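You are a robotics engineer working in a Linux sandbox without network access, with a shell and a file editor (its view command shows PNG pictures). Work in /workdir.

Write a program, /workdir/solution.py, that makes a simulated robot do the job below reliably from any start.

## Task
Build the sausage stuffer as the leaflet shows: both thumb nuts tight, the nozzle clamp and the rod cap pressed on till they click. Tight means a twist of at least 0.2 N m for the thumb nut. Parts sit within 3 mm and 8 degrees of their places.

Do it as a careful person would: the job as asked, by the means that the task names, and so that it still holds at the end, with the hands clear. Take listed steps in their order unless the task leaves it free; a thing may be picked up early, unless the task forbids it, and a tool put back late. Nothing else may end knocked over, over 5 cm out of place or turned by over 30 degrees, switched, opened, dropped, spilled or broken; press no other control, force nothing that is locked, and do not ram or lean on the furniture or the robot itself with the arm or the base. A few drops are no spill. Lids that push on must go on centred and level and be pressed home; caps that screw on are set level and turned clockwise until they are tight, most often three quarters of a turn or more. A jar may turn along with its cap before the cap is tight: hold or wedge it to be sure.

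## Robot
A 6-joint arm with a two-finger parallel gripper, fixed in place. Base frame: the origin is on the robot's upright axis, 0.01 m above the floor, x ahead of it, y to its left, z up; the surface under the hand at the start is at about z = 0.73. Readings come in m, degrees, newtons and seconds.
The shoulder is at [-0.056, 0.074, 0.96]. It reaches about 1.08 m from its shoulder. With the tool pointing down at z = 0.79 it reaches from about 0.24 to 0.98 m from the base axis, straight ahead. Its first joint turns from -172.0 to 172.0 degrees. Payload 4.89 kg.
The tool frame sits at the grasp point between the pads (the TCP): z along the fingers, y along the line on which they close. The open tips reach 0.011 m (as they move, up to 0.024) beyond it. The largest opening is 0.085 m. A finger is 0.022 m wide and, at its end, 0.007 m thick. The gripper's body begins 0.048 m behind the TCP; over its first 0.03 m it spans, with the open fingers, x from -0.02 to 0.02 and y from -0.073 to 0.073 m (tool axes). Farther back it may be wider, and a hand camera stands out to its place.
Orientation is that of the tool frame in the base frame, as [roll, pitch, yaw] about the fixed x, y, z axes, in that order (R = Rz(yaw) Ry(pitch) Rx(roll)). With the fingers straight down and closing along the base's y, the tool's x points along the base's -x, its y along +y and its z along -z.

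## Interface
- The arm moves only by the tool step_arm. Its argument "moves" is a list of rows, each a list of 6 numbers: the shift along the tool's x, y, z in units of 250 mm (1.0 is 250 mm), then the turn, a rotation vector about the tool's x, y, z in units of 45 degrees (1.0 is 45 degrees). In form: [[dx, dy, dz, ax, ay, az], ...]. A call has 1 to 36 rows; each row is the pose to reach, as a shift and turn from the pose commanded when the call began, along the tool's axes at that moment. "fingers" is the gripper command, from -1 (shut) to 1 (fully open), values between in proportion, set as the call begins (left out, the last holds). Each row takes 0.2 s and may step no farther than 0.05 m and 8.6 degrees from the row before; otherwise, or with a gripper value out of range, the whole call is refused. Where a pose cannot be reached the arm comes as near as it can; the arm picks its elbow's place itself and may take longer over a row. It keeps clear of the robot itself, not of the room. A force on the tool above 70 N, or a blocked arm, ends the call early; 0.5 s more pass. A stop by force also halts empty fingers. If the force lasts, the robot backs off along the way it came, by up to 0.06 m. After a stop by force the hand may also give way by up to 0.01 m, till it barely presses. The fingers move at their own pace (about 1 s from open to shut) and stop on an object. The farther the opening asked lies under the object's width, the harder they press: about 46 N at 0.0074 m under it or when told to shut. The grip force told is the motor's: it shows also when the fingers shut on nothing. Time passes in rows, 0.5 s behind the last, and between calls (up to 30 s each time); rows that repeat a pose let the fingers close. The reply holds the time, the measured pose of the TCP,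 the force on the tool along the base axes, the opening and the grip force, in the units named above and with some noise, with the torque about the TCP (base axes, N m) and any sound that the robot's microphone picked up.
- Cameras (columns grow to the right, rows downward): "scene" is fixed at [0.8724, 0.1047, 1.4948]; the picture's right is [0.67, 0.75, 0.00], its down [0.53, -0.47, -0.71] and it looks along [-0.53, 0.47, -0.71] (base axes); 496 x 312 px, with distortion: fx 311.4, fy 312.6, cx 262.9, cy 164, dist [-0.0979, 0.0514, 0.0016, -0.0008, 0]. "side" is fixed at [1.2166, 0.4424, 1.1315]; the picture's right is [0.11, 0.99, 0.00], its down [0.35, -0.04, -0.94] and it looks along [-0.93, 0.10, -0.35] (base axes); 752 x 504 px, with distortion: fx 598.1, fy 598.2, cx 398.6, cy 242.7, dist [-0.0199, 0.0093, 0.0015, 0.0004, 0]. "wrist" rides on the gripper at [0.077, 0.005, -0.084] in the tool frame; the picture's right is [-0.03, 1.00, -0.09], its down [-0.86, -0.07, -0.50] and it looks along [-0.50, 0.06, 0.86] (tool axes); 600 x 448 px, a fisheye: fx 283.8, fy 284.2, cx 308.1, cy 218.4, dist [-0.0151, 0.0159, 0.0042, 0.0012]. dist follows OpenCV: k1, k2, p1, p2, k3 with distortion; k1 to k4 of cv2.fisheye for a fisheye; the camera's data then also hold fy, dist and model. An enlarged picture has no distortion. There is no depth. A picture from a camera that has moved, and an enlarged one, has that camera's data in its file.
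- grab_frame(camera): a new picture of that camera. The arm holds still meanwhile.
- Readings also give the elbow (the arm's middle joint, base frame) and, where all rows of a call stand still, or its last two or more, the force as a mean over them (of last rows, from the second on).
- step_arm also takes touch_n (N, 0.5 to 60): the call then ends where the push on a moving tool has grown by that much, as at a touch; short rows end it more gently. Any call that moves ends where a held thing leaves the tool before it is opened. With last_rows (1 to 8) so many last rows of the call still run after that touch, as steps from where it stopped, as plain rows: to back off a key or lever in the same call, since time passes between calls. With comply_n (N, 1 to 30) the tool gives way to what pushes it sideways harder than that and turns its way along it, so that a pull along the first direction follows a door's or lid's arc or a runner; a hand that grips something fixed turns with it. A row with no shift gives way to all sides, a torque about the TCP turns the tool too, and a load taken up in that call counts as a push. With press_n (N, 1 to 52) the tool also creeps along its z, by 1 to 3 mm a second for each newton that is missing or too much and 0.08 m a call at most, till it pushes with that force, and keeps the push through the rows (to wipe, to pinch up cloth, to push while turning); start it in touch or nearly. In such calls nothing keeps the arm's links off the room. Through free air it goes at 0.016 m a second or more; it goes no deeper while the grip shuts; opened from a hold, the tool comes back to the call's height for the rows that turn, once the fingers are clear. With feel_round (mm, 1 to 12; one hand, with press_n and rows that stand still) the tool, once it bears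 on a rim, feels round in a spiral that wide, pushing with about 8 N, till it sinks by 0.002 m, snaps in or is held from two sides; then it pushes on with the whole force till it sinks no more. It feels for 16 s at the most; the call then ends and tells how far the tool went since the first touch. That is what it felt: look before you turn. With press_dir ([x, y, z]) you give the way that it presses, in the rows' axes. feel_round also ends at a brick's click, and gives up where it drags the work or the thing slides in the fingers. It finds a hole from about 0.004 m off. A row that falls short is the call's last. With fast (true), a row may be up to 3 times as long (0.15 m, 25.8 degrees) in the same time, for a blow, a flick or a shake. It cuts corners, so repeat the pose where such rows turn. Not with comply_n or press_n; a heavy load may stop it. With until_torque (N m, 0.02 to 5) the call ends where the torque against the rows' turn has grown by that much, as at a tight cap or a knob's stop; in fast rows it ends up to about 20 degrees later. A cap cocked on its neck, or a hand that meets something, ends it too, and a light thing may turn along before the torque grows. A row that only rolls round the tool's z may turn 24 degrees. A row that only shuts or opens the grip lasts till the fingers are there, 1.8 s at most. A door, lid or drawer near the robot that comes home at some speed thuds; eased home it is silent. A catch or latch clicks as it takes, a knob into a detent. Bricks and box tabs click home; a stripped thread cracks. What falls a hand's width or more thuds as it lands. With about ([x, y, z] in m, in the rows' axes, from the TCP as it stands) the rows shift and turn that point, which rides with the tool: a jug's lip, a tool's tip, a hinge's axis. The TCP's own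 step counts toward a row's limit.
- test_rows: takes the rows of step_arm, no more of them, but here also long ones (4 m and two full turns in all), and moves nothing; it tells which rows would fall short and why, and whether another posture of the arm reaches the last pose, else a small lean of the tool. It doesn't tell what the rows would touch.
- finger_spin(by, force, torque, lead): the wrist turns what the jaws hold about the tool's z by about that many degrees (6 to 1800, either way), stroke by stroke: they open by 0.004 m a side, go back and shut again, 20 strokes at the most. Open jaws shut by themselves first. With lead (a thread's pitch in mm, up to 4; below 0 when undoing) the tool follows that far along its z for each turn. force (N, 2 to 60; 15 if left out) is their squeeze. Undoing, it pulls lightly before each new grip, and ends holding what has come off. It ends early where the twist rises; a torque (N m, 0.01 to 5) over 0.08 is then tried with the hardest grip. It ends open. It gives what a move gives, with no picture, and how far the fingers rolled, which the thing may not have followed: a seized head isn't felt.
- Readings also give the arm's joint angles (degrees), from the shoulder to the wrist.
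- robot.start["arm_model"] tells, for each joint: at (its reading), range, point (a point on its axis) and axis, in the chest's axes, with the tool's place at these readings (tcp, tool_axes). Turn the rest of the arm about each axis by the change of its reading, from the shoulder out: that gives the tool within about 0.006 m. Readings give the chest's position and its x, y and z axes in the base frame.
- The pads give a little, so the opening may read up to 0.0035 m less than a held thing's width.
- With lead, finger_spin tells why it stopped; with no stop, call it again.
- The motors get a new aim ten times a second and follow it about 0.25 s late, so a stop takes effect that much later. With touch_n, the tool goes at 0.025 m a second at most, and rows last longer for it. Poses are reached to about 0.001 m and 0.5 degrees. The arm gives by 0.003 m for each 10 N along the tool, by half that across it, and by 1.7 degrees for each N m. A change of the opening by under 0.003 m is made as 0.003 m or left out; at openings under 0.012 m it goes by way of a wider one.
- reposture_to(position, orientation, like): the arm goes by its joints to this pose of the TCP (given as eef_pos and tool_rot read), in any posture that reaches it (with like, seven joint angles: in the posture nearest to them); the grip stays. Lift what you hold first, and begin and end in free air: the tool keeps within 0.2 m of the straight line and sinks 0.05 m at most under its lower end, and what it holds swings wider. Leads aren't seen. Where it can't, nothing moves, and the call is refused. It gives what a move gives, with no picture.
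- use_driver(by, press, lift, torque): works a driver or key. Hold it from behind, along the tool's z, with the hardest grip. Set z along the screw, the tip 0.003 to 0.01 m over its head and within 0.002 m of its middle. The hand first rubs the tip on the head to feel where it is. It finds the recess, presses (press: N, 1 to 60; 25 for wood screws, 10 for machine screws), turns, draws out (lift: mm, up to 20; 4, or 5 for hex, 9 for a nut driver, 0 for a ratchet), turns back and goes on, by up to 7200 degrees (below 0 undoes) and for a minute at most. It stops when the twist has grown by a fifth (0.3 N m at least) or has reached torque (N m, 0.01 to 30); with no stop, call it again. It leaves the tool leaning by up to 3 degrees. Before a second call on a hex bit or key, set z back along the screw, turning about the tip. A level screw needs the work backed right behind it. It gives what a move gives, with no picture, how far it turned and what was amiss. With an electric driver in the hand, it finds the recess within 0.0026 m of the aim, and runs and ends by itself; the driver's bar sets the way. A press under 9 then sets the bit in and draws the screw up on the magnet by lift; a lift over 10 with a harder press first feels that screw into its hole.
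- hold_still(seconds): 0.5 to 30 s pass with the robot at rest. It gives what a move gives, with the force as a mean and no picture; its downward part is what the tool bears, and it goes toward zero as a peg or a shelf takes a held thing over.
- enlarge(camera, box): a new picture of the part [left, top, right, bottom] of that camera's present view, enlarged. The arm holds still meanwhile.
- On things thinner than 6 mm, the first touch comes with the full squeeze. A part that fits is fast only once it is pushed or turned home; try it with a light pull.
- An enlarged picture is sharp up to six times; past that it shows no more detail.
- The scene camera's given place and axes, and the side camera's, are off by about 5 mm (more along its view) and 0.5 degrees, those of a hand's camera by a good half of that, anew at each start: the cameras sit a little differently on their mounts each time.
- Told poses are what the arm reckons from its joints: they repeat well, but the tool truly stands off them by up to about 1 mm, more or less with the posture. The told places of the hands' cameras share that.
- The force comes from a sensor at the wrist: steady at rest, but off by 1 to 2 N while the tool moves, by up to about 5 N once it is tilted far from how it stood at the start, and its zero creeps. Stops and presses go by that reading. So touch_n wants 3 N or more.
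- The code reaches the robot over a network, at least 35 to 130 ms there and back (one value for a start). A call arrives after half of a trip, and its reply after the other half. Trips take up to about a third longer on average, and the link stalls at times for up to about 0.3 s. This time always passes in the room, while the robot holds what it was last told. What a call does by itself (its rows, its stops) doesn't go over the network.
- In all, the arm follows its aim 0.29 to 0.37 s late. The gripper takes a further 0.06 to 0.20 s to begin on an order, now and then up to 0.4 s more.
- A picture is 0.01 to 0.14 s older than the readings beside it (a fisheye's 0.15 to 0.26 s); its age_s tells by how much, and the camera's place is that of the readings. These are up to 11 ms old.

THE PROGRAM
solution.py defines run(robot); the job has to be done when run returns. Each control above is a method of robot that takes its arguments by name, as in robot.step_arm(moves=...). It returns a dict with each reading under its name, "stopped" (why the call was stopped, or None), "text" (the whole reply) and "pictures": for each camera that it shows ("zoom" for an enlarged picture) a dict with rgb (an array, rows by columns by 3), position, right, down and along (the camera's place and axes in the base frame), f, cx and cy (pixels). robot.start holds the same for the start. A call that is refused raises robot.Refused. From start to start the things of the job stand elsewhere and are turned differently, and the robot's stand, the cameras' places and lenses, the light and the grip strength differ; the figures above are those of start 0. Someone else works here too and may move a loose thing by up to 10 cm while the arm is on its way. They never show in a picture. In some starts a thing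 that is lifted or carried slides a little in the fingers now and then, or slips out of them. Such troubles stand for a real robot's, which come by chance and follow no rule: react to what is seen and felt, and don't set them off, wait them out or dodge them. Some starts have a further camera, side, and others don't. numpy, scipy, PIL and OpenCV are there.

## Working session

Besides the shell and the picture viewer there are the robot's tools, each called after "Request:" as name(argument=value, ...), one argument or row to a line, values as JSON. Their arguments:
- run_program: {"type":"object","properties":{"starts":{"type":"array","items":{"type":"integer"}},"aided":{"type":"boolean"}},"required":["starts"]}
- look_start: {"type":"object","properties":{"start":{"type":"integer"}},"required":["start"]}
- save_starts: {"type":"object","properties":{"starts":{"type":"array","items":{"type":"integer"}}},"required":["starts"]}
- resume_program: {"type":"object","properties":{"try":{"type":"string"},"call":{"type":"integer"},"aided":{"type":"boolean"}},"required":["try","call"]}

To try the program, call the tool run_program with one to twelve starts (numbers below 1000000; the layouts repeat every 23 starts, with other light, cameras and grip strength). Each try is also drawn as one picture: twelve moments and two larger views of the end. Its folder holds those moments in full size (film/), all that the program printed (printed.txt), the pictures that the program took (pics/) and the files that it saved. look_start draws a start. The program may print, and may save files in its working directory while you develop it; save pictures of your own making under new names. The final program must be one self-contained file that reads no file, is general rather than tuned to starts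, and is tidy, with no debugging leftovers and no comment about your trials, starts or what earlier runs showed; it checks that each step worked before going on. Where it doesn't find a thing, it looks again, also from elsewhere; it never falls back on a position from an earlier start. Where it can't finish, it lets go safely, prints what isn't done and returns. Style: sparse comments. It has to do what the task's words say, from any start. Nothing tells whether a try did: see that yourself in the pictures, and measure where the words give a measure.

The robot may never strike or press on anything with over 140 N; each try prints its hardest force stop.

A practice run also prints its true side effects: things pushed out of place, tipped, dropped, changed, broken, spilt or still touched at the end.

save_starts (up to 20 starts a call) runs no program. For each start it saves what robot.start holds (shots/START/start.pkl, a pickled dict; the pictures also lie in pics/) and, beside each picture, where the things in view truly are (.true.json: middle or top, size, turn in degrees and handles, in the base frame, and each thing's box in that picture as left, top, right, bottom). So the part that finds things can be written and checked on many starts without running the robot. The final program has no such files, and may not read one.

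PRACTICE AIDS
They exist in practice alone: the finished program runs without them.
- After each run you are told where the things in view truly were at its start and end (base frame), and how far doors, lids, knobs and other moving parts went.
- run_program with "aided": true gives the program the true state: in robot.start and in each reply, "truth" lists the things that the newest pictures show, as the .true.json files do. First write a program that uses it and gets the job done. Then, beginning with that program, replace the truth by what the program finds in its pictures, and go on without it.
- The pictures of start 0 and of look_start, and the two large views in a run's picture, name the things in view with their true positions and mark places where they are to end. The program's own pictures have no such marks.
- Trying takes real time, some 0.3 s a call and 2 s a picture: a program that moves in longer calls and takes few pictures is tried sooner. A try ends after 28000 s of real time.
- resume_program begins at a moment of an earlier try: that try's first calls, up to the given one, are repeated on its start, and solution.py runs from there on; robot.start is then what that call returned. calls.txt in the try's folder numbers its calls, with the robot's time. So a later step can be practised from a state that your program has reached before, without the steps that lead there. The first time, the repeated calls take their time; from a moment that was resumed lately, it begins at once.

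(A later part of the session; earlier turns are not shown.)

```bash
cd /workdir; head -c 6000 runs/011_start0/printed.txt; wc -l src/*.py x_*.py
```

```text
dict_keys(['stopped', 'text', 'clock', 'eef_pos', 'tool_rot', 'contact_force', 'mean force', 'wrist_torque', 'gripper_width', 'grasp_force', 'joint angles', 'elbow', "joints allow a turn about the tool's z of", 'chest position', 'chest axes', 'pictures', 'arm_model'])
(0, 0, 0) 3 {'fingers': -1} [379.2 585.3 811.8] [-179.2, 0.0, -175.7] [-0.4, -0.3, 3.4] 17.2 33.9 None ['chest axes: [[1.0, 0.0, 0.0001], [0.0, 1.0, 0.0001], [-0.0001, -0.0001, 1.0]]']
(0, 0, 0) 6 {'press_n': 8} [378.8 585.1 810.7] [-179.5, 0.1, -175.7] [-1.7, 2.0, 7.7] 17.2 33.7 snap ['chest axes: [[1.0, 0.0, 0.0001], [0.0, 1.0, 0.0001], [-0.0001, -0.0001, 1.0]]', 'heard: snap']
(0, 0, 0) 6 {'press_n': 14} [378.8 585.1 810.7] [-179.5, 0.1, -175.7] [-3.0, 0.5, 14.0] 17.2 33.9 None ['chest axes: [[1.0, 0.0, 0.0002], [0.0, 1.0, 0.0003], [-0.0002, -0.0003, 1.0]]']
(0, 0, 0) 6 {'press_n': 20} [378.8 585.1 810.7] [-179.5, 0.1, -175.7] [-3.5, -0.5, 18.6] 17.2 34.1 None ['chest axes: [[1.0, 0.0, 0.0003], [0.0, 1.0, 0.0004], [-0.0003, -0.0004, 1.0]]']
(0, 0, 0) 6 {'press_n': 26} [378.9 585.1 810.7] [-179.5, 0.1, -175.7] [-4.4, -1.8, 25.2] 17.2 33.6 None ['chest axes: [[1.0, 0.0, 0.0004], [0.0, 1.0, 0.0005], [-0.0004, -0.0005, 1.0]]']
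(0, 0, 0) 3 {} [378.9 585.1 810.7] [-179.5, 0.1, -175.7] [-4.3, -1.7, 25.0] 17.2 34.3 None ['chest axes: [[1.0, 0.0, 0.0004], [0.0, 1.0, 0.0005], [-0.0004, -0.0005, 1.0]]']
(0, 0, 0) 3 {} [378.9 585.1 810.7] [-179.5, 0.1, -175.7] [-4.2, -1.7, 24.9] 17.2 33.6 None ['chest axes: [[1.0, 0.0, 0.0004], [0.0, 1.0, 0.0005], [-0.0004, -0.0005, 1.0]]']
(0, 0, -2) 1 {} [378.9 585.1 810.7] [-179.4, 0.2, -175.7] [-2.5, -3.3, 22.7] 17.2 33.5 None []
(0, 0, -2) 1 {} [378.9 585.1 810.7] [-179.5, 0.1, -175.7] [-3.4, -0.2, 18.5] 17.2 33.8 None []
(0, 0, -2) 1 {} [378.9 585.1 810.7] [-179.4, 0.2, -175.7] [-0.8, -1.2, 14.1] 17.2 34.6 None []
(0, 0, 0) 3 {'fingers': -0.4} [378.9 585.1 810.7] [-179.5, 0.2, -175.7] [0.0, -0.3, -0.6] 26.0 0.1 None ['chest axes: [[1.0, 0.0, 0.0], [0.0, 1.0, 0.0], [0.0, 0.0, 1.0]]']
(0, 0, -20) 1 {} [379.  585.3 824.5] [-179.2, -0.1, -175.7] [-0.5, -0.2, -0.5] 26.0 0.1 None []
(0, 0, 0) 3 {} [378.9 585.2 824.1] [-179.1, -0.2, -175.7] [-0.5, -0.2, -0.8] 26.0 0.1 None ['chest axes: [[1.0, 0.0, 0.0], [0.0, 1.0, 0.0], [0.0, 0.0, 1.0]]']
(0, 0, -0.01) 3 {} [378.9 585.2 824.2] [-179.1, -0.2, -175.7] [0.0, -0.3, -0.6] 26.0 0.0 None ['chest axes: [[1.0, 0.0, 0.0], [0.0, 1.0, 0.0], [0.0, 0.0, 1.0]]']
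(0, 0, -0.01) 3 {} [378.9 585.2 824.2] [-179.1, -0.2, -175.7] [-0.3, -0.2, -0.8] 26.0 0.0 None ['chest axes: [[1.0, 0.0, 0.0], [0.0, 1.0, 0.0], [0.0, 0.0, 1.0]]']
(0, 0, -0.01) 3 {} [378.9 585.2 824.2] [-179.1, -0.2, -175.7] [-0.1, -0.4, -0.5] 26.0 0.1 None ['chest axes: [[1.0, 0.0, 0.0], [0.0, 1.0, 0.0], [0.0, 0.0, 1.0]]']
(0, 0, -0.01) 3 {} [378.9 585.2 824.2] [-179.1, -0.2, -175.7] [-0.2, -0.5, -0.6] 26.0 0.0 None ['chest axes: [[1.0, 0.0, 0.0], [0.0, 1.0, 0.0], [0.0, 0.0, 1.0]]']
(0, 0, -0.01) 3 {} [378.9 585.2 824.2] [-179.1, -0.2, -175.7] [-0.1, -0.6, -0.7] 26.0 0.0 None ['chest axes: [[1.0, 0.0, 0.0], [0.0, 1.0, 0.0], [0.0, 0.0, 1.0]]']
(0.3, 0, 0) 3 {} [378.9 585.2 824.2] [-179.1, -0.2, -175.7] [0.0, -0.4, -0.4] 26.0 0.1 None ['chest axes: [[1.0, 0.0, 0.0], [0.0, 1.0, 0.0], [0.0, 0.0, 1.0]]']
(0.3, 0, 0) 3 {} [378.2 584.3 824.2] [-179.1, -0.2, -175.7] [-0.3, 0.1, -0.4] 26.0 0.1 None ['chest axes: [[1.0, 0.0, 0.0], [0.0, 1.0, 0.0], [0.0, 0.0, 1.0]]']
(0.3, 0, 0) 3 {} [378.2 584.3 824.2] [-179.1, -0.2, -175.7] [-0.3, -0.4, -0.3] 26.0 0.1 None ['chest axes: [[1.0, 0.0, 0.0], [0.0, 1.0, 0.0], [0.0, 0.0, 1.0]]']
(0.3, 0, 0) 3 {} [378.2 584.3 824.2] [-179.1, -0.2, -175.7] [-0.2, -0.3, -0.5] 26.0 0.0 None ['chest axes: [[1.0, 0.0, 0.0], [0.0, 1.0, 0.0], [0.0, 0.0, 1.0]]']
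(0.3, 0, 0) 3 {} [377.6 585.2 824.1] [-179.1, -0.2, -175.7] [0.0, -0.2, -0.6] 26.0 0.1 None ['chest axes: [[1.0, 0.0, 0.0], [0.0, 1.0, 0.0], [0.0, 0.0, 1.0]]']
(-0.3, 0, 0) 3 {} [377.6 585.2 824.1] [-179.1, -0.2, -175.7] [-0.1, -0.3, -0.7] 26.0 0.0 None ['chest axes: [[1.0, 0.0, 0.0], [0.0, 1.0, 0.0], [0.0, 0.0, 1.0]]']
(-0.3, 0, 0) 3 {} [378.3 584.3 824.3] [-179.1, -0.2, -175.7] [-0.3, -0.2, -0.9] 26.0 0.0 None ['chest axes: [[1.0, 0.0, 0.0], [0.0, 1.0, 0.0], [0.0, 0.0, 1.0]]']
(-0.3, 0, 0) 3 {} [378.3 584.3 824.2] [-179.1, -0.2, -175.7] [-0.1, -0.3, -0.8] 26.0 0.1 None ['chest axes: [[1.0, 0.0, 0.0], [0.0, 1.0, 0.0], [0.0, 0.0, 1.0]]']
(-0.3, 0, 0) 3 {} [378.3 584.3 824.2] [-179.1, -0.2, -175.7] [-0.2, -0.2, -0.6] 26.0 0.1 None ['chest axes: [[1.0, 0.0, 0.0], [0.0, 1.0, 0.0], [0.0, 0.0, 1.0]]']
(-0.3, 0, 0) 3 {} [379.  585.3 824.3] [-179.1, -0.2, -175.7] [-0.1, 0.0, -0.8] 26.0 0.1 None ['chest axes: [[1.0, 0.0, 0.0], [0.0, 1.0, 0.0], [0.0, 0.0, 1.0]]']
(0, 0, -5) 3 {} [378.8 585.  829.4] [-179.1, -0.2, -175.7] [0.0, -0.2, -1.1] 26.0 0.0 None ['chest axes: [[1.0, 0.0, 0.0], [0.0, 1.0, 0.0], [0.0, 0.0, 1.0]]']
(0, 0, 5) 3 {} [378.7 585.2 824.3] [-179.1, -0.2, -175.7] [-0.3, -0.3, -0.4] 26.0 0.1 None ['chest axes: [[1.0, 0.0, 0.0], [0.0, 1.0, 0.0], [0.0, 0.0, 1.0]]']
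(0, 0, -5) 3 {} [379.  585.1 829.7] [-179.1, -0.2, -175.7] [-0.3, -0.4, -0.5] 26.0 0.0 None ['chest axes: [[1.0, 0.0, 0.0], [0.0, 1.0, 0.0], [0.0, 0.0, 1.0]]']
(0, 0, 5) 3 {} [378.9 585.1 824.5] [-179.1, -0.2, -175.7] [-0.3, -0.4, -0.3] 26.0 0.0 None ['chest axes: [[1.0, 0.0, 0.0], [0.0, 1.0, 0.0], [0.0, 0.0, 1.0]]']
(0, 0, -5) 3 {} [379.  585.2 829.5] [-179.1, -0.2, -175.7] [-0.4, -0.5, -0.7] 26.0 0.1 None ['chest axes: [[1.0, 0.0, 0.0], [0.0, 1.0, 0.0], [0.0, 0.0, 1.0]]']
(0, 0, 5) 3 {} [379.  585.1 824.5] [-179.1, -0.2, -175.7] [-0.1, -0.2, -0.9] 26.0 0.0 None ['chest axes: [[1.0, 0.0, 0.0], [0.0, 1.0, 0.0], [0.0, 0.0, 1.0]]']
  313 src/10_geometry.py
   86 src/20_kit.py
  260 src/30_vision.py
  109 src/35_scene.py
  179 src/40_arm.py
  186 src/50_plan.py
  225 src/60_build.py
   50 x_dev.py
   16 x_exp.py
   55 x_survey.py
   12 x_try.py
 1491 total
```

```bash
cd /workdir; cat src/10_geometry.py src/20_kit.py
```

```text
"""Builds the sausage stuffer. Lengths are in mm, angles in degrees, forces in N."""
from collections import namedtuple
from functools import cache
from itertools import chain, islice, product

import cv2
import numpy as np
from scipy.spatial import cKDTree
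from scipy.spatial.transform import Rotation

X, Y, Z = np.eye(3)
LIFT = 0.08
norm = np.linalg.norm


# ---------------------------------------------------------------- geometry

def unit(v):
    v = np.asarray(v, float)
    return v / (norm(v, axis=-1, keepdims=True) + 1e-12)


def spin(vector):
    """Rotation matrix of a rotation vector in radians."""
    return cv2.Rodrigues(np.asarray(vector, float))[0]


def turn(axis, degrees):
    return spin(unit(axis) * np.radians(degrees))


def turn_vector(R):
    return Rotation.from_matrix(R).as_rotvec(degrees=True)


def angle(a, b):
    return np.degrees(np.arccos(np.clip(unit(a) @ unit(b), -1, 1)))


def swing(a, b):
    """The least rotation that takes direction a to direction b."""
    axis = np.cross(a, b)
    if norm(axis) < 1e-9:
        axis = np.cross(a, X if abs(a[0]) < 0.9 else Y)
    return turn(axis, angle(a, b))


def heading(v):
    return np.degrees(np.arctan2(v[1], v[0]))


def spread(a, b, step):
    """Points at the middles of equal pieces of the line from a to b."""
    n = max(1, int(round(norm(b - a) / step)))
    return a + ((np.arange(n) + 0.5) / n)[:, None] * (b - a)


def spokes(radius, step):
    a = np.linspace(0, 2 * np.pi, max(10, int(2 * np.pi * radius / step)), endpoint=False)
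    return np.stack([np.cos(a), np.sin(a), 0 * a], 1)


class Pose:
    def __init__(self, p=(0, 0, 0), R=None):
        self.p = np.array(p, float)
        self.R = np.eye(3) if R is None else R

    def __matmul__(self, other):
        if isinstance(other, Pose):
            return Pose(self.p + self.R @ other.p, self.R @ other.R)
        return np.asarray(other, float) @ self.R.T + self.p

    def __add__(self, shift):
        return Pose(self.p + shift, self.R)

    @property
    def inv(self):
        return Pose(-self.p @ self.R, self.R.T)

    @property
    def axis(self):
        return self.R[:, 2]

    def turned(self, R, about):
        return Pose(about + R @ (self.p - about), R @ self.R)

    def toward(self, other, share):
        rotation = np.radians(turn_vector(self.R.T @ other.R))
        return Pose(self.p + share * (other.p - self.p), self.R @ spin(share * rotation))

    def gap(self, other):
        return norm(other.p - self.p), norm(turn_vector(self.R.T @ other.R))


class Lathe:
    """Solid of revolution; corners (r, z[, chamfer]) run counter-clockwise. At z = soft it has no crease."""

    def __init__(self, corners, x=0, y=0, soft=np.inf):
        self.at, self.soft = Pose([x, y, 0]), soft
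        plain = np.array([c[:2] for c in corners], float)
        cut = []
        for i, c in enumerate(corners):
            if not any(c[2:]):
                cut.append(plain[i])
            else:
                cut += [plain[i] + c[2] * unit(plain[j % len(plain)] - plain[i]) for j in (i - 1, i + 1)]
        self.plain, self.cut = plain, np.array(cut)

    def outline(self, eye, step, fine):
        """Edge points, their tangents, small steps off the surface, and which lie on the silhouette."""
        v = self.cut if fine else self.plain
        d = unit(np.roll(v, -1, 0) - v)
        normals = np.stack([d[:, 1], -d[:, 0]], 1)
        far, bearing = np.hypot(eye[0], eye[1]), np.arctan2(eye[1], eye[0])
        for i, (r, z) in enumerate(v):
            if r <= 0:
                continue
            out = spokes(r, step)
            sight = np.stack([out @ eye - r, np.full(len(out), eye[2] - z)], 1)
            before, after = sight @ normals[i - 1] > 0, sight @ normals[i] > 0
            seen = before ^ after if abs(z - self.soft) < 0.01 else before | after
            out, mid = out[seen], LIFT * unit(normals[i - 1] + normals[i])
            yield r * out + z * Z, out[:, [1, 0, 2]] * [-1, 1, 0], mid[0] * out + mid[1] * Z, (before ^ after)[seen]
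            (nr, nz), (r2, z2) = normals[i], v[(i + 1) % len(v)]
            offset = nr * r - nz * (eye[2] - z)
            if nr > 0.3 and z2 - z > 1.5 and abs(offset) < nr * far:
                for a in bearing + np.arccos(offset / (nr * far)) * np.array([-1, 1]):
                    out = np.array([np.cos(a), np.sin(a), 0])
                    P = spread(r * out + z * Z, r2 * out + z2 * Z, step / max(0.2, far / norm(eye - z * Z)))
                    ones = np.ones((len(P), 1))
                    yield P, ones * (d[i, 0] * out + d[i, 1] * Z), ones * LIFT * out, ones[:, 0] > 0

    def blocks(self, P, D, fine=False):
        """Which of the lines from P to P + D cross the surface."""
        a = self.cut if fine else self.plain
        b = np.roll(a, -1, 0)
        flat = np.abs(a[:, 1] - b[:, 1]) < 1e-6
        side = ~flat & (a[:, 0] + b[:, 0] > 0)
        pp, pd, dd = ((u[:, :2] * w[:, :2]).sum(1)[:, None] for u, w in ((P, P), (P, D), (D, D)))
        pz, dz = P[:, 2:], D[:, 2:] + 1e-9
        t = (a[flat, 1] - pz) / dz
        r2 = pp + t * (2 * pd + t * dd)
        hit = ((t > 0) & (t < 1) & ((r2 - a[flat, 0] ** 2) * (r2 - b[flat, 0] ** 2) < 0)).any(1)
        a, b = a[side], b[side]
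        k = (b[:, 0] - a[:, 0]) / (b[:, 1] - a[:, 1])
        r0, r1 = a[:, 0] + k * (pz - a[:, 1]), k * dz
        qa, qb = dd - r1 * r1 + 1e-9, pd - r0 * r1
        disc = qb * qb - qa * (pp - r0 * r0)
        root = np.sqrt(np.maximum(disc, 0))
        for t in ((-qb - root) / qa, (-qb + root) / qa):
            z = pz + t * dz
            hit |= ((disc > 0) & (t > 0) & (t < 1) & ((z - a[:, 1]) * (z - b[:, 1]) < 0)).any(1)
        return hit

    def skin(self, step):
        """Surface points and their normals."""
        for a, b in zip(self.plain, np.roll(self.plain, -1, 0)):
            d = unit(b - a)
            for r, z in spread(a, b, step) if a[0] + b[0] > 0 else ():
                out = spokes(r, step)
                yield r * out + z * Z, d[1] * out - d[0] * Z

    def corners(self):
        (r, top), bottom = self.plain.max(0), self.plain[:, 1].min()
        return np.array([[-r, -r, bottom], [r, r, top]])

    def rims(self, step):
        return [r * spokes(r, step) + z * Z for r, z in self.plain if r > 0]

    def distance(self, P):
        q = np.column_stack([norm(P[:, :2], axis=1), P[:, 2]])[:, None] - self.plain
        d = np.roll(self.plain, -1, 0) - self.plain
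        t = np.clip((q * d).sum(2) / (d * d).sum(1), 0, 1)
        gaps = norm(q - t[..., None] * d, axis=2)[:, 2 * self.plain[:, 0] + d[:, 0] > 0].min(1)
        t = q[..., 1] / (d[:, 1] + 1e-9)
        return np.where(((t > 0) & (t < 1) & (q[..., 0] < t * d[:, 0])).sum(1) % 2, -gaps, gaps)


class Block:
    """Box with rounded edges and upright holes (x, radius) along its middle line."""

    def __init__(self, xs, ys, zs, rounding=0.0, holes=(), at=None):
        self.at = at or Pose()
        self.lo, self.hi = np.sort(np.array([xs, ys, zs], float)).T
        self.rounding, self.holes = rounding, holes

    def edges(self):
        for k in range(3):
            i, j = (k + 1) % 3, (k + 2) % 3
            for si in (-1, 1):
                for sj in (-1, 1):
                    m, n, t = si * np.eye(3)[i], sj * np.eye(3)[j], np.eye(3)[k]
                    mid, half = (self.lo + self.hi) / 2, (self.hi - self.lo) / 2
                    yield mid + half * (m + n - t), mid + half * (m + n + t), m, n

    def outline(self, eye, step, fine):
        for a, b, m, n in self.edges():
            first, second = (eye - a) @ m > 0, (eye - a) @ n > 0
            if first or second:
                t = unit(b - a)
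                P = spread(a, b, step / max(0.2, np.sqrt(1 - (t @ unit(eye - a)) ** 2)))
                ones = np.ones((len(P), 1))
                out = unit(np.cross(t, eye - a) if first != second else m + n)
                inset = self.rounding * (m + n - out * np.sign(out @ (m + n)))
                yield P - inset, ones * t, ones * (inset + LIFT * (m + n)), np.full(len(P), first != second)
        for z, up in ((self.lo[2], -1), (self.hi[2], 1)):
            for x, r in self.holes if (eye[2] - z) * up > 0 else ():
                out = spokes(r, step)
                yield r * out + [x, 0, z], out[:, [1, 0, 2]] * [-1, 1, 0], 0 * out + LIFT * up * Z, out[:, 2] == 0

    def blocks(self, P, D, fine=False):
        a, b = (self.lo - P) / (D + 1e-9), (self.hi - P) / (D + 1e-9)
        near, far = np.minimum(a, b).max(1), np.maximum(a, b).min(1)
        return (near < far) & (far > 0) & (near < 1)

    def skin(self, step):
        for k in range(3):
            i, j = (k + 1) % 3, (k + 2) % 3
            u, v = np.meshgrid(*(spread(self.lo[[m]], self.hi[[m]], step) for m in (i, j)))
            for level, sign in ((self.lo[k], -1), (self.hi[k], 1)):
                P = np.zeros((u.size, 3))
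                P[:, i], P[:, j], P[:, k] = u.ravel(), v.ravel(), level
                for x, r in self.holes:
                    P = P[np.hypot(P[:, 0] - x, P[:, 1]) > r]
                yield P, 0 * P + sign * np.eye(3)[k]

    def corners(self):
        return np.array(list(product(*zip(self.lo, self.hi))))

    def rims(self, step):
        return [np.linspace(a, b, int(norm(b - a) / step) + 2) for a, b, _, _ in self.edges()]

    def distance(self, P):
        q = np.maximum(self.lo - P, P - self.hi)
        return norm(np.maximum(q, 0), axis=1) + np.minimum(q.max(1), 0)


class Shape:
    """Solids that make up one thing. A grip is (x, y, lowest z, highest z, width), closing along y."""

    def __init__(self, solids, colour="any", grips=(), two_way=False):
        self.solids, self.colour, self.grips, self.two_way = solids, colour, grips, two_way
        self.round = len(solids) == 1 and isinstance(solids[0], Lathe)
        self.corners = box = np.concatenate([s.at @ s.corners() for s in solids])
        self.size, self.middle = np.ptp(box, axis=0), (box.min(0) + box.max(0)) / 2
        self.extent = np.hypot(*self.size[::2]) / 2

    @cache
    def skin(self, step):
        pieces = [(s.at @ P, N @ s.at.R.T) for s in self.solids for P, N in s.skin(step)]
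        return [np.concatenate(c) for c in zip(*pieces)]

    @cache
    def rims(self, step):
        return np.concatenate([s.at @ P for s in self.solids for P in s.rims(step)])


class Body:
    """A shape at a pose and a scale."""

    def __init__(self, shape, pose, scale=1.0):
        self.shape, self.pose, self.scale = shape, pose, scale
        self.size, self.middle, self.extent = scale * shape.size, self.world(shape.middle), scale * shape.extent

    def moved(self, pose):
        return Body(self.shape, pose, self.scale)

    def __add__(self, shift):
        return self.moved(self.pose + shift)

    def local(self, P):
        return (self.pose.inv @ P) / self.scale

    def world(self, P):
        return self.pose @ (np.asarray(P, float) * self.scale)

    def hides(self, P, eye, fine=False):
        hidden = np.zeros(len(P), bool)
        if not (norm(np.cross(unit(P - eye), self.middle - eye), axis=1) < norm(self.size) / 2).any():
            return hidden
        P, eye = self.local(P), self.local(eye)
        for s in self.shape.solids:
            hidden |= s.blocks(s.at.inv @ P, (eye - P) @ s.at.R, fine)
        return hidden

    def outline(self, eye, step, fine=True):
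        pieces = [(s.at @ P, T @ s.at.R.T, N @ s.at.R.T, rim) for s in self.shape.solids
                  for P, T, N, rim in s.outline(s.at.inv @ self.local(eye), step, fine)]
        P, T, N, rim = (np.concatenate(c) for c in zip(*pieces))
        seen = ~self.hides(self.world(P + N), eye, fine)
        return self.world(P[seen]), T[seen] @ self.pose.R.T, rim[seen]

    def skin(self, step):
        P, N = self.shape.skin(step)
        return self.world(P), N @ self.pose.R.T

    def rims(self, step=2.0):
        return self.world(self.shape.rims(step))

    def cloud(self, step=6.0):
        return np.concatenate([self.rims(step / 2), self.skin(step)[0]])

    @property
    def foot(self):
        return self.rims()[:, 2].min()

    @property
    def top(self):
        return self.rims()[:, 2].max()

    def distance(self, P):
        P = self.local(P)
        return self.scale * np.min([s.distance(s.at.inv @ P) for s in self.shape.solids], axis=0)


# ---------------------------------------------------------------- the kit, at nominal size

def ring(bore, radius, height, lead=1.2):
    return [Lathe([(bore, 0, lead), (radius, 0, 0.5), (radius, height, 0.5), (bore, height, lead)])]


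def post(radius, z0, z1, chamfer, x=0, y=0):
    return Lathe([(0, z0), (radius, z0), (radius, z1, chamfer), (0, z1)], x, y, z1 - chamfer)


def nozzle(radius):
    return [Lathe([(radius - 3, 0, 0.7), (16, 0), (16, 5), (radius, 5), (radius, 79.7), (radius - 3, 79.7, 0.7)])]


def flanged(bore, lower, step, upper, height):
    shoulder = [(lower, step), (upper, step, 0.5)] if upper > lower else [(lower, step, 0.5), (upper, step)]
    return [Lathe([(bore, 0, 1.2), (lower, 0, 0.5), *shoulder, (upper, height, 0.5), (bore, height, 1.2)])]


def both_sides(make):
    return [make(side) for side in (-1, 1)]


SHAPES = {
    "yoke": Shape([Block((-88, 88), (-18, 18), (0, 12), 0.3, ((-72, 4.8), (0, 10.7), (72, 4.8)))], "red",
                  [(x, 0, 0, 12, 36) for x in (0, -15, 15, -32, 32)], True),
    "gasket": Shape(ring(39.4, 46, 6), "black", [(0, 42.7, 0, 6, 8)], True),
    "seal": Shape(ring(28.7, 38.4, 8), "orange", [(0, 33, 0, 8, 11)], True),
    "piston": Shape([Lathe([(0, 0), (37.6, 0), (37.6, 8), (28, 8), (28, 16, 1.2), (6, 16), (6, 135, 1), (4, 135),
                            (4, 163, 1), (0, 163)], soft=14.8)], "pale", [(0, 0, 60, 135, 12)]),
    "barrel": Shape(ring(39.4, 42.6, 95), "any", [(0, 41, 0, 95, 4.8)], True),
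    "disc": Shape(flanged(6.75, 36.4, 4, 13, 18), "pale", [(0, 0, 4, 18, 26), (0, 0, 0, 4, 72.8)]),
    "blue nozzle": Shape(nozzle(14), "blue", [(0, 0, 5, 80, 28)]),
    "white nozzle": Shape(nozzle(11), "pale", [(0, 0, 5, 80, 22)]),
    "yellow nozzle": Shape(nozzle(8), "yellow", [(0, 0, 5, 80, 16)]),
    "palm grip": Shape(ring(4.55, 28, 18), "wood", [(0, 0, 0, 18, 56)], True),
    "sleeve": Shape(ring(4.6, 9.5, 74.7), "black", [(0, 0, 0, 74.7, 19)], True),
    "clamp": Shape([Block((-27, 27), (-9, 9), (0, 13), 0.3, ((-19, 3.8), (19, 3.8)))], "black",
                   [(0, 0, 0, 13, 18)], True),
    "buffer": Shape(ring(6.8, 14, 14), "green", [(0, 0, 0, 14, 28)], True),
    "bush": Shape(flanged(6.75, 10, 11, 16, 21), "yellow", [(0, 0, 11, 21, 32), (0, 0, 0, 11, 20)]),
    "nut": Shape([Lathe([(4.35, 0, 0.8), (9, 0), (9, 5), (14.77, 5), (14.77, 17), (4.35, 17, 0.8)])], "black",
                 [(0, 0, 5, 17, 29.5)]),
    "cap": Shape([Lathe([(4.3, 0), (10, 0), (10, 11.5), (9, 14.7), (4.5, 18), (0, 18), (0, 11), (4.3, 11)], soft=18)],
                 "red", [(0, 0, 0, 12, 20)]),
    "washer": Shape(ring(4.55, 11, 3, 0.8), "pale", [(0, 0, 0, 3, 22)], True),
}
BASE = Shape([Block((-105, 105), (-105, 65), (2.5, 12), 2.3), post(47.1, 12, 46, 0.2), post(38.3, 46, 62, 1.3),
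              post(9.9, 62, 66, 1.15), post(10, 12, 30, 1, 78, -75), post(4, 12, 30, 1, -78, -75),
              Block((-16, 16), (-57.8, -42), (12, 44), 1), Block((-8, 8), (-103, -97), (12, 17), 0.5),
              *both_sides(lambda s: Lathe([(0, 12), (12.9, 12), (9.4, 72), (0, 72)], 72 * s)),
              *both_sides(lambda s: post(4, 72, 179.4, 1, 72 * s)),
              *both_sides(lambda s: Block((11.9 * s, 26 * s), (-74, -64.9), (12, 46), 1)),
              *both_sides(lambda s: post(3, 46, 55, 0.8, 19 * s, -69.4))], "red")
BOARD = Block((-350, 350), (-200, 120), (-9, 0))
STICK = 7.6
STICKS = Shape([Block((x - 4, x + 4), (y - half, y + half), (0, STICK)) for x, y, half in (
    (-215, 60, 40), (-147, 60, 40), (262, 62, 32), (319, 62, 32), (192, -36, 21), (283, -36, 21),
    (135, -160, 14), (191, -160, 14))] + [post(4, 0, 24, 0.5, x, -100) for x in (150, 200)], "wood")
LABEL = np.array(list(product(range(-30, 31, 2), range(53, 62, 2), [12.3])))
KEEP_OUT = Shape([Block((-260, 340), (0, 400), (0, 330), at=Pose([0, 135, -9], turn(X, -22))),
                  Block((-900, -470), (0, 500), (-9, 130)), Block((-900, 900), (330, 900), (-9, 900))])

# gate: height above its place at which a part starts to engage; drop: how far above it the hand may let go.
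Step = namedtuple("Step", "name place gate drop action", defaults=(0, "lay"))
STEPS = [
    Step("white nozzle", Pose([0, -58.9, 28], turn(X, 90)), 33),
    Step("clamp", Pose([0, -69.4, 46]), 9, action="click"),
    Step("gasket", Pose([0, 0, 46]), 16, 15.5),
    Step("piston", Pose([0, 0, 62]), 4),
    Step("seal", Pose([0, 0, 70]), 8, 7),
    Step("disc", Pose([0, 0, 78]), 119),
    Step("barrel", Pose([0, 0, 52]), 30),
    *both_sides(lambda s: Step("sleeve", Pose([-72 * s, 0, 72]), 107.4)),
    Step("yoke", Pose([0, 0, 147]), 32.4, 2),
    Step("bush", Pose([0, 0, 148]), 49),
    *both_sides(lambda s: Step("washer", Pose([-72 * s, 0, 159]), 20.4, 7)),
    *both_sides(lambda s: Step("nut", Pose([-72 * s, 0, 162]), 17.4, action="screw")),
    Step("buffer", Pose([0, 0, 169]), 28),
    Step("palm grip", Pose([0, 0, 197]), 28),
    Step("cap", Pose([0, 0, 215]), 10, action="click"),
    Step("blue nozzle", Pose([78, -75, 12]), 18),
    Step("yellow nozzle", Pose([-78, -75, 12]), 18),
]
```

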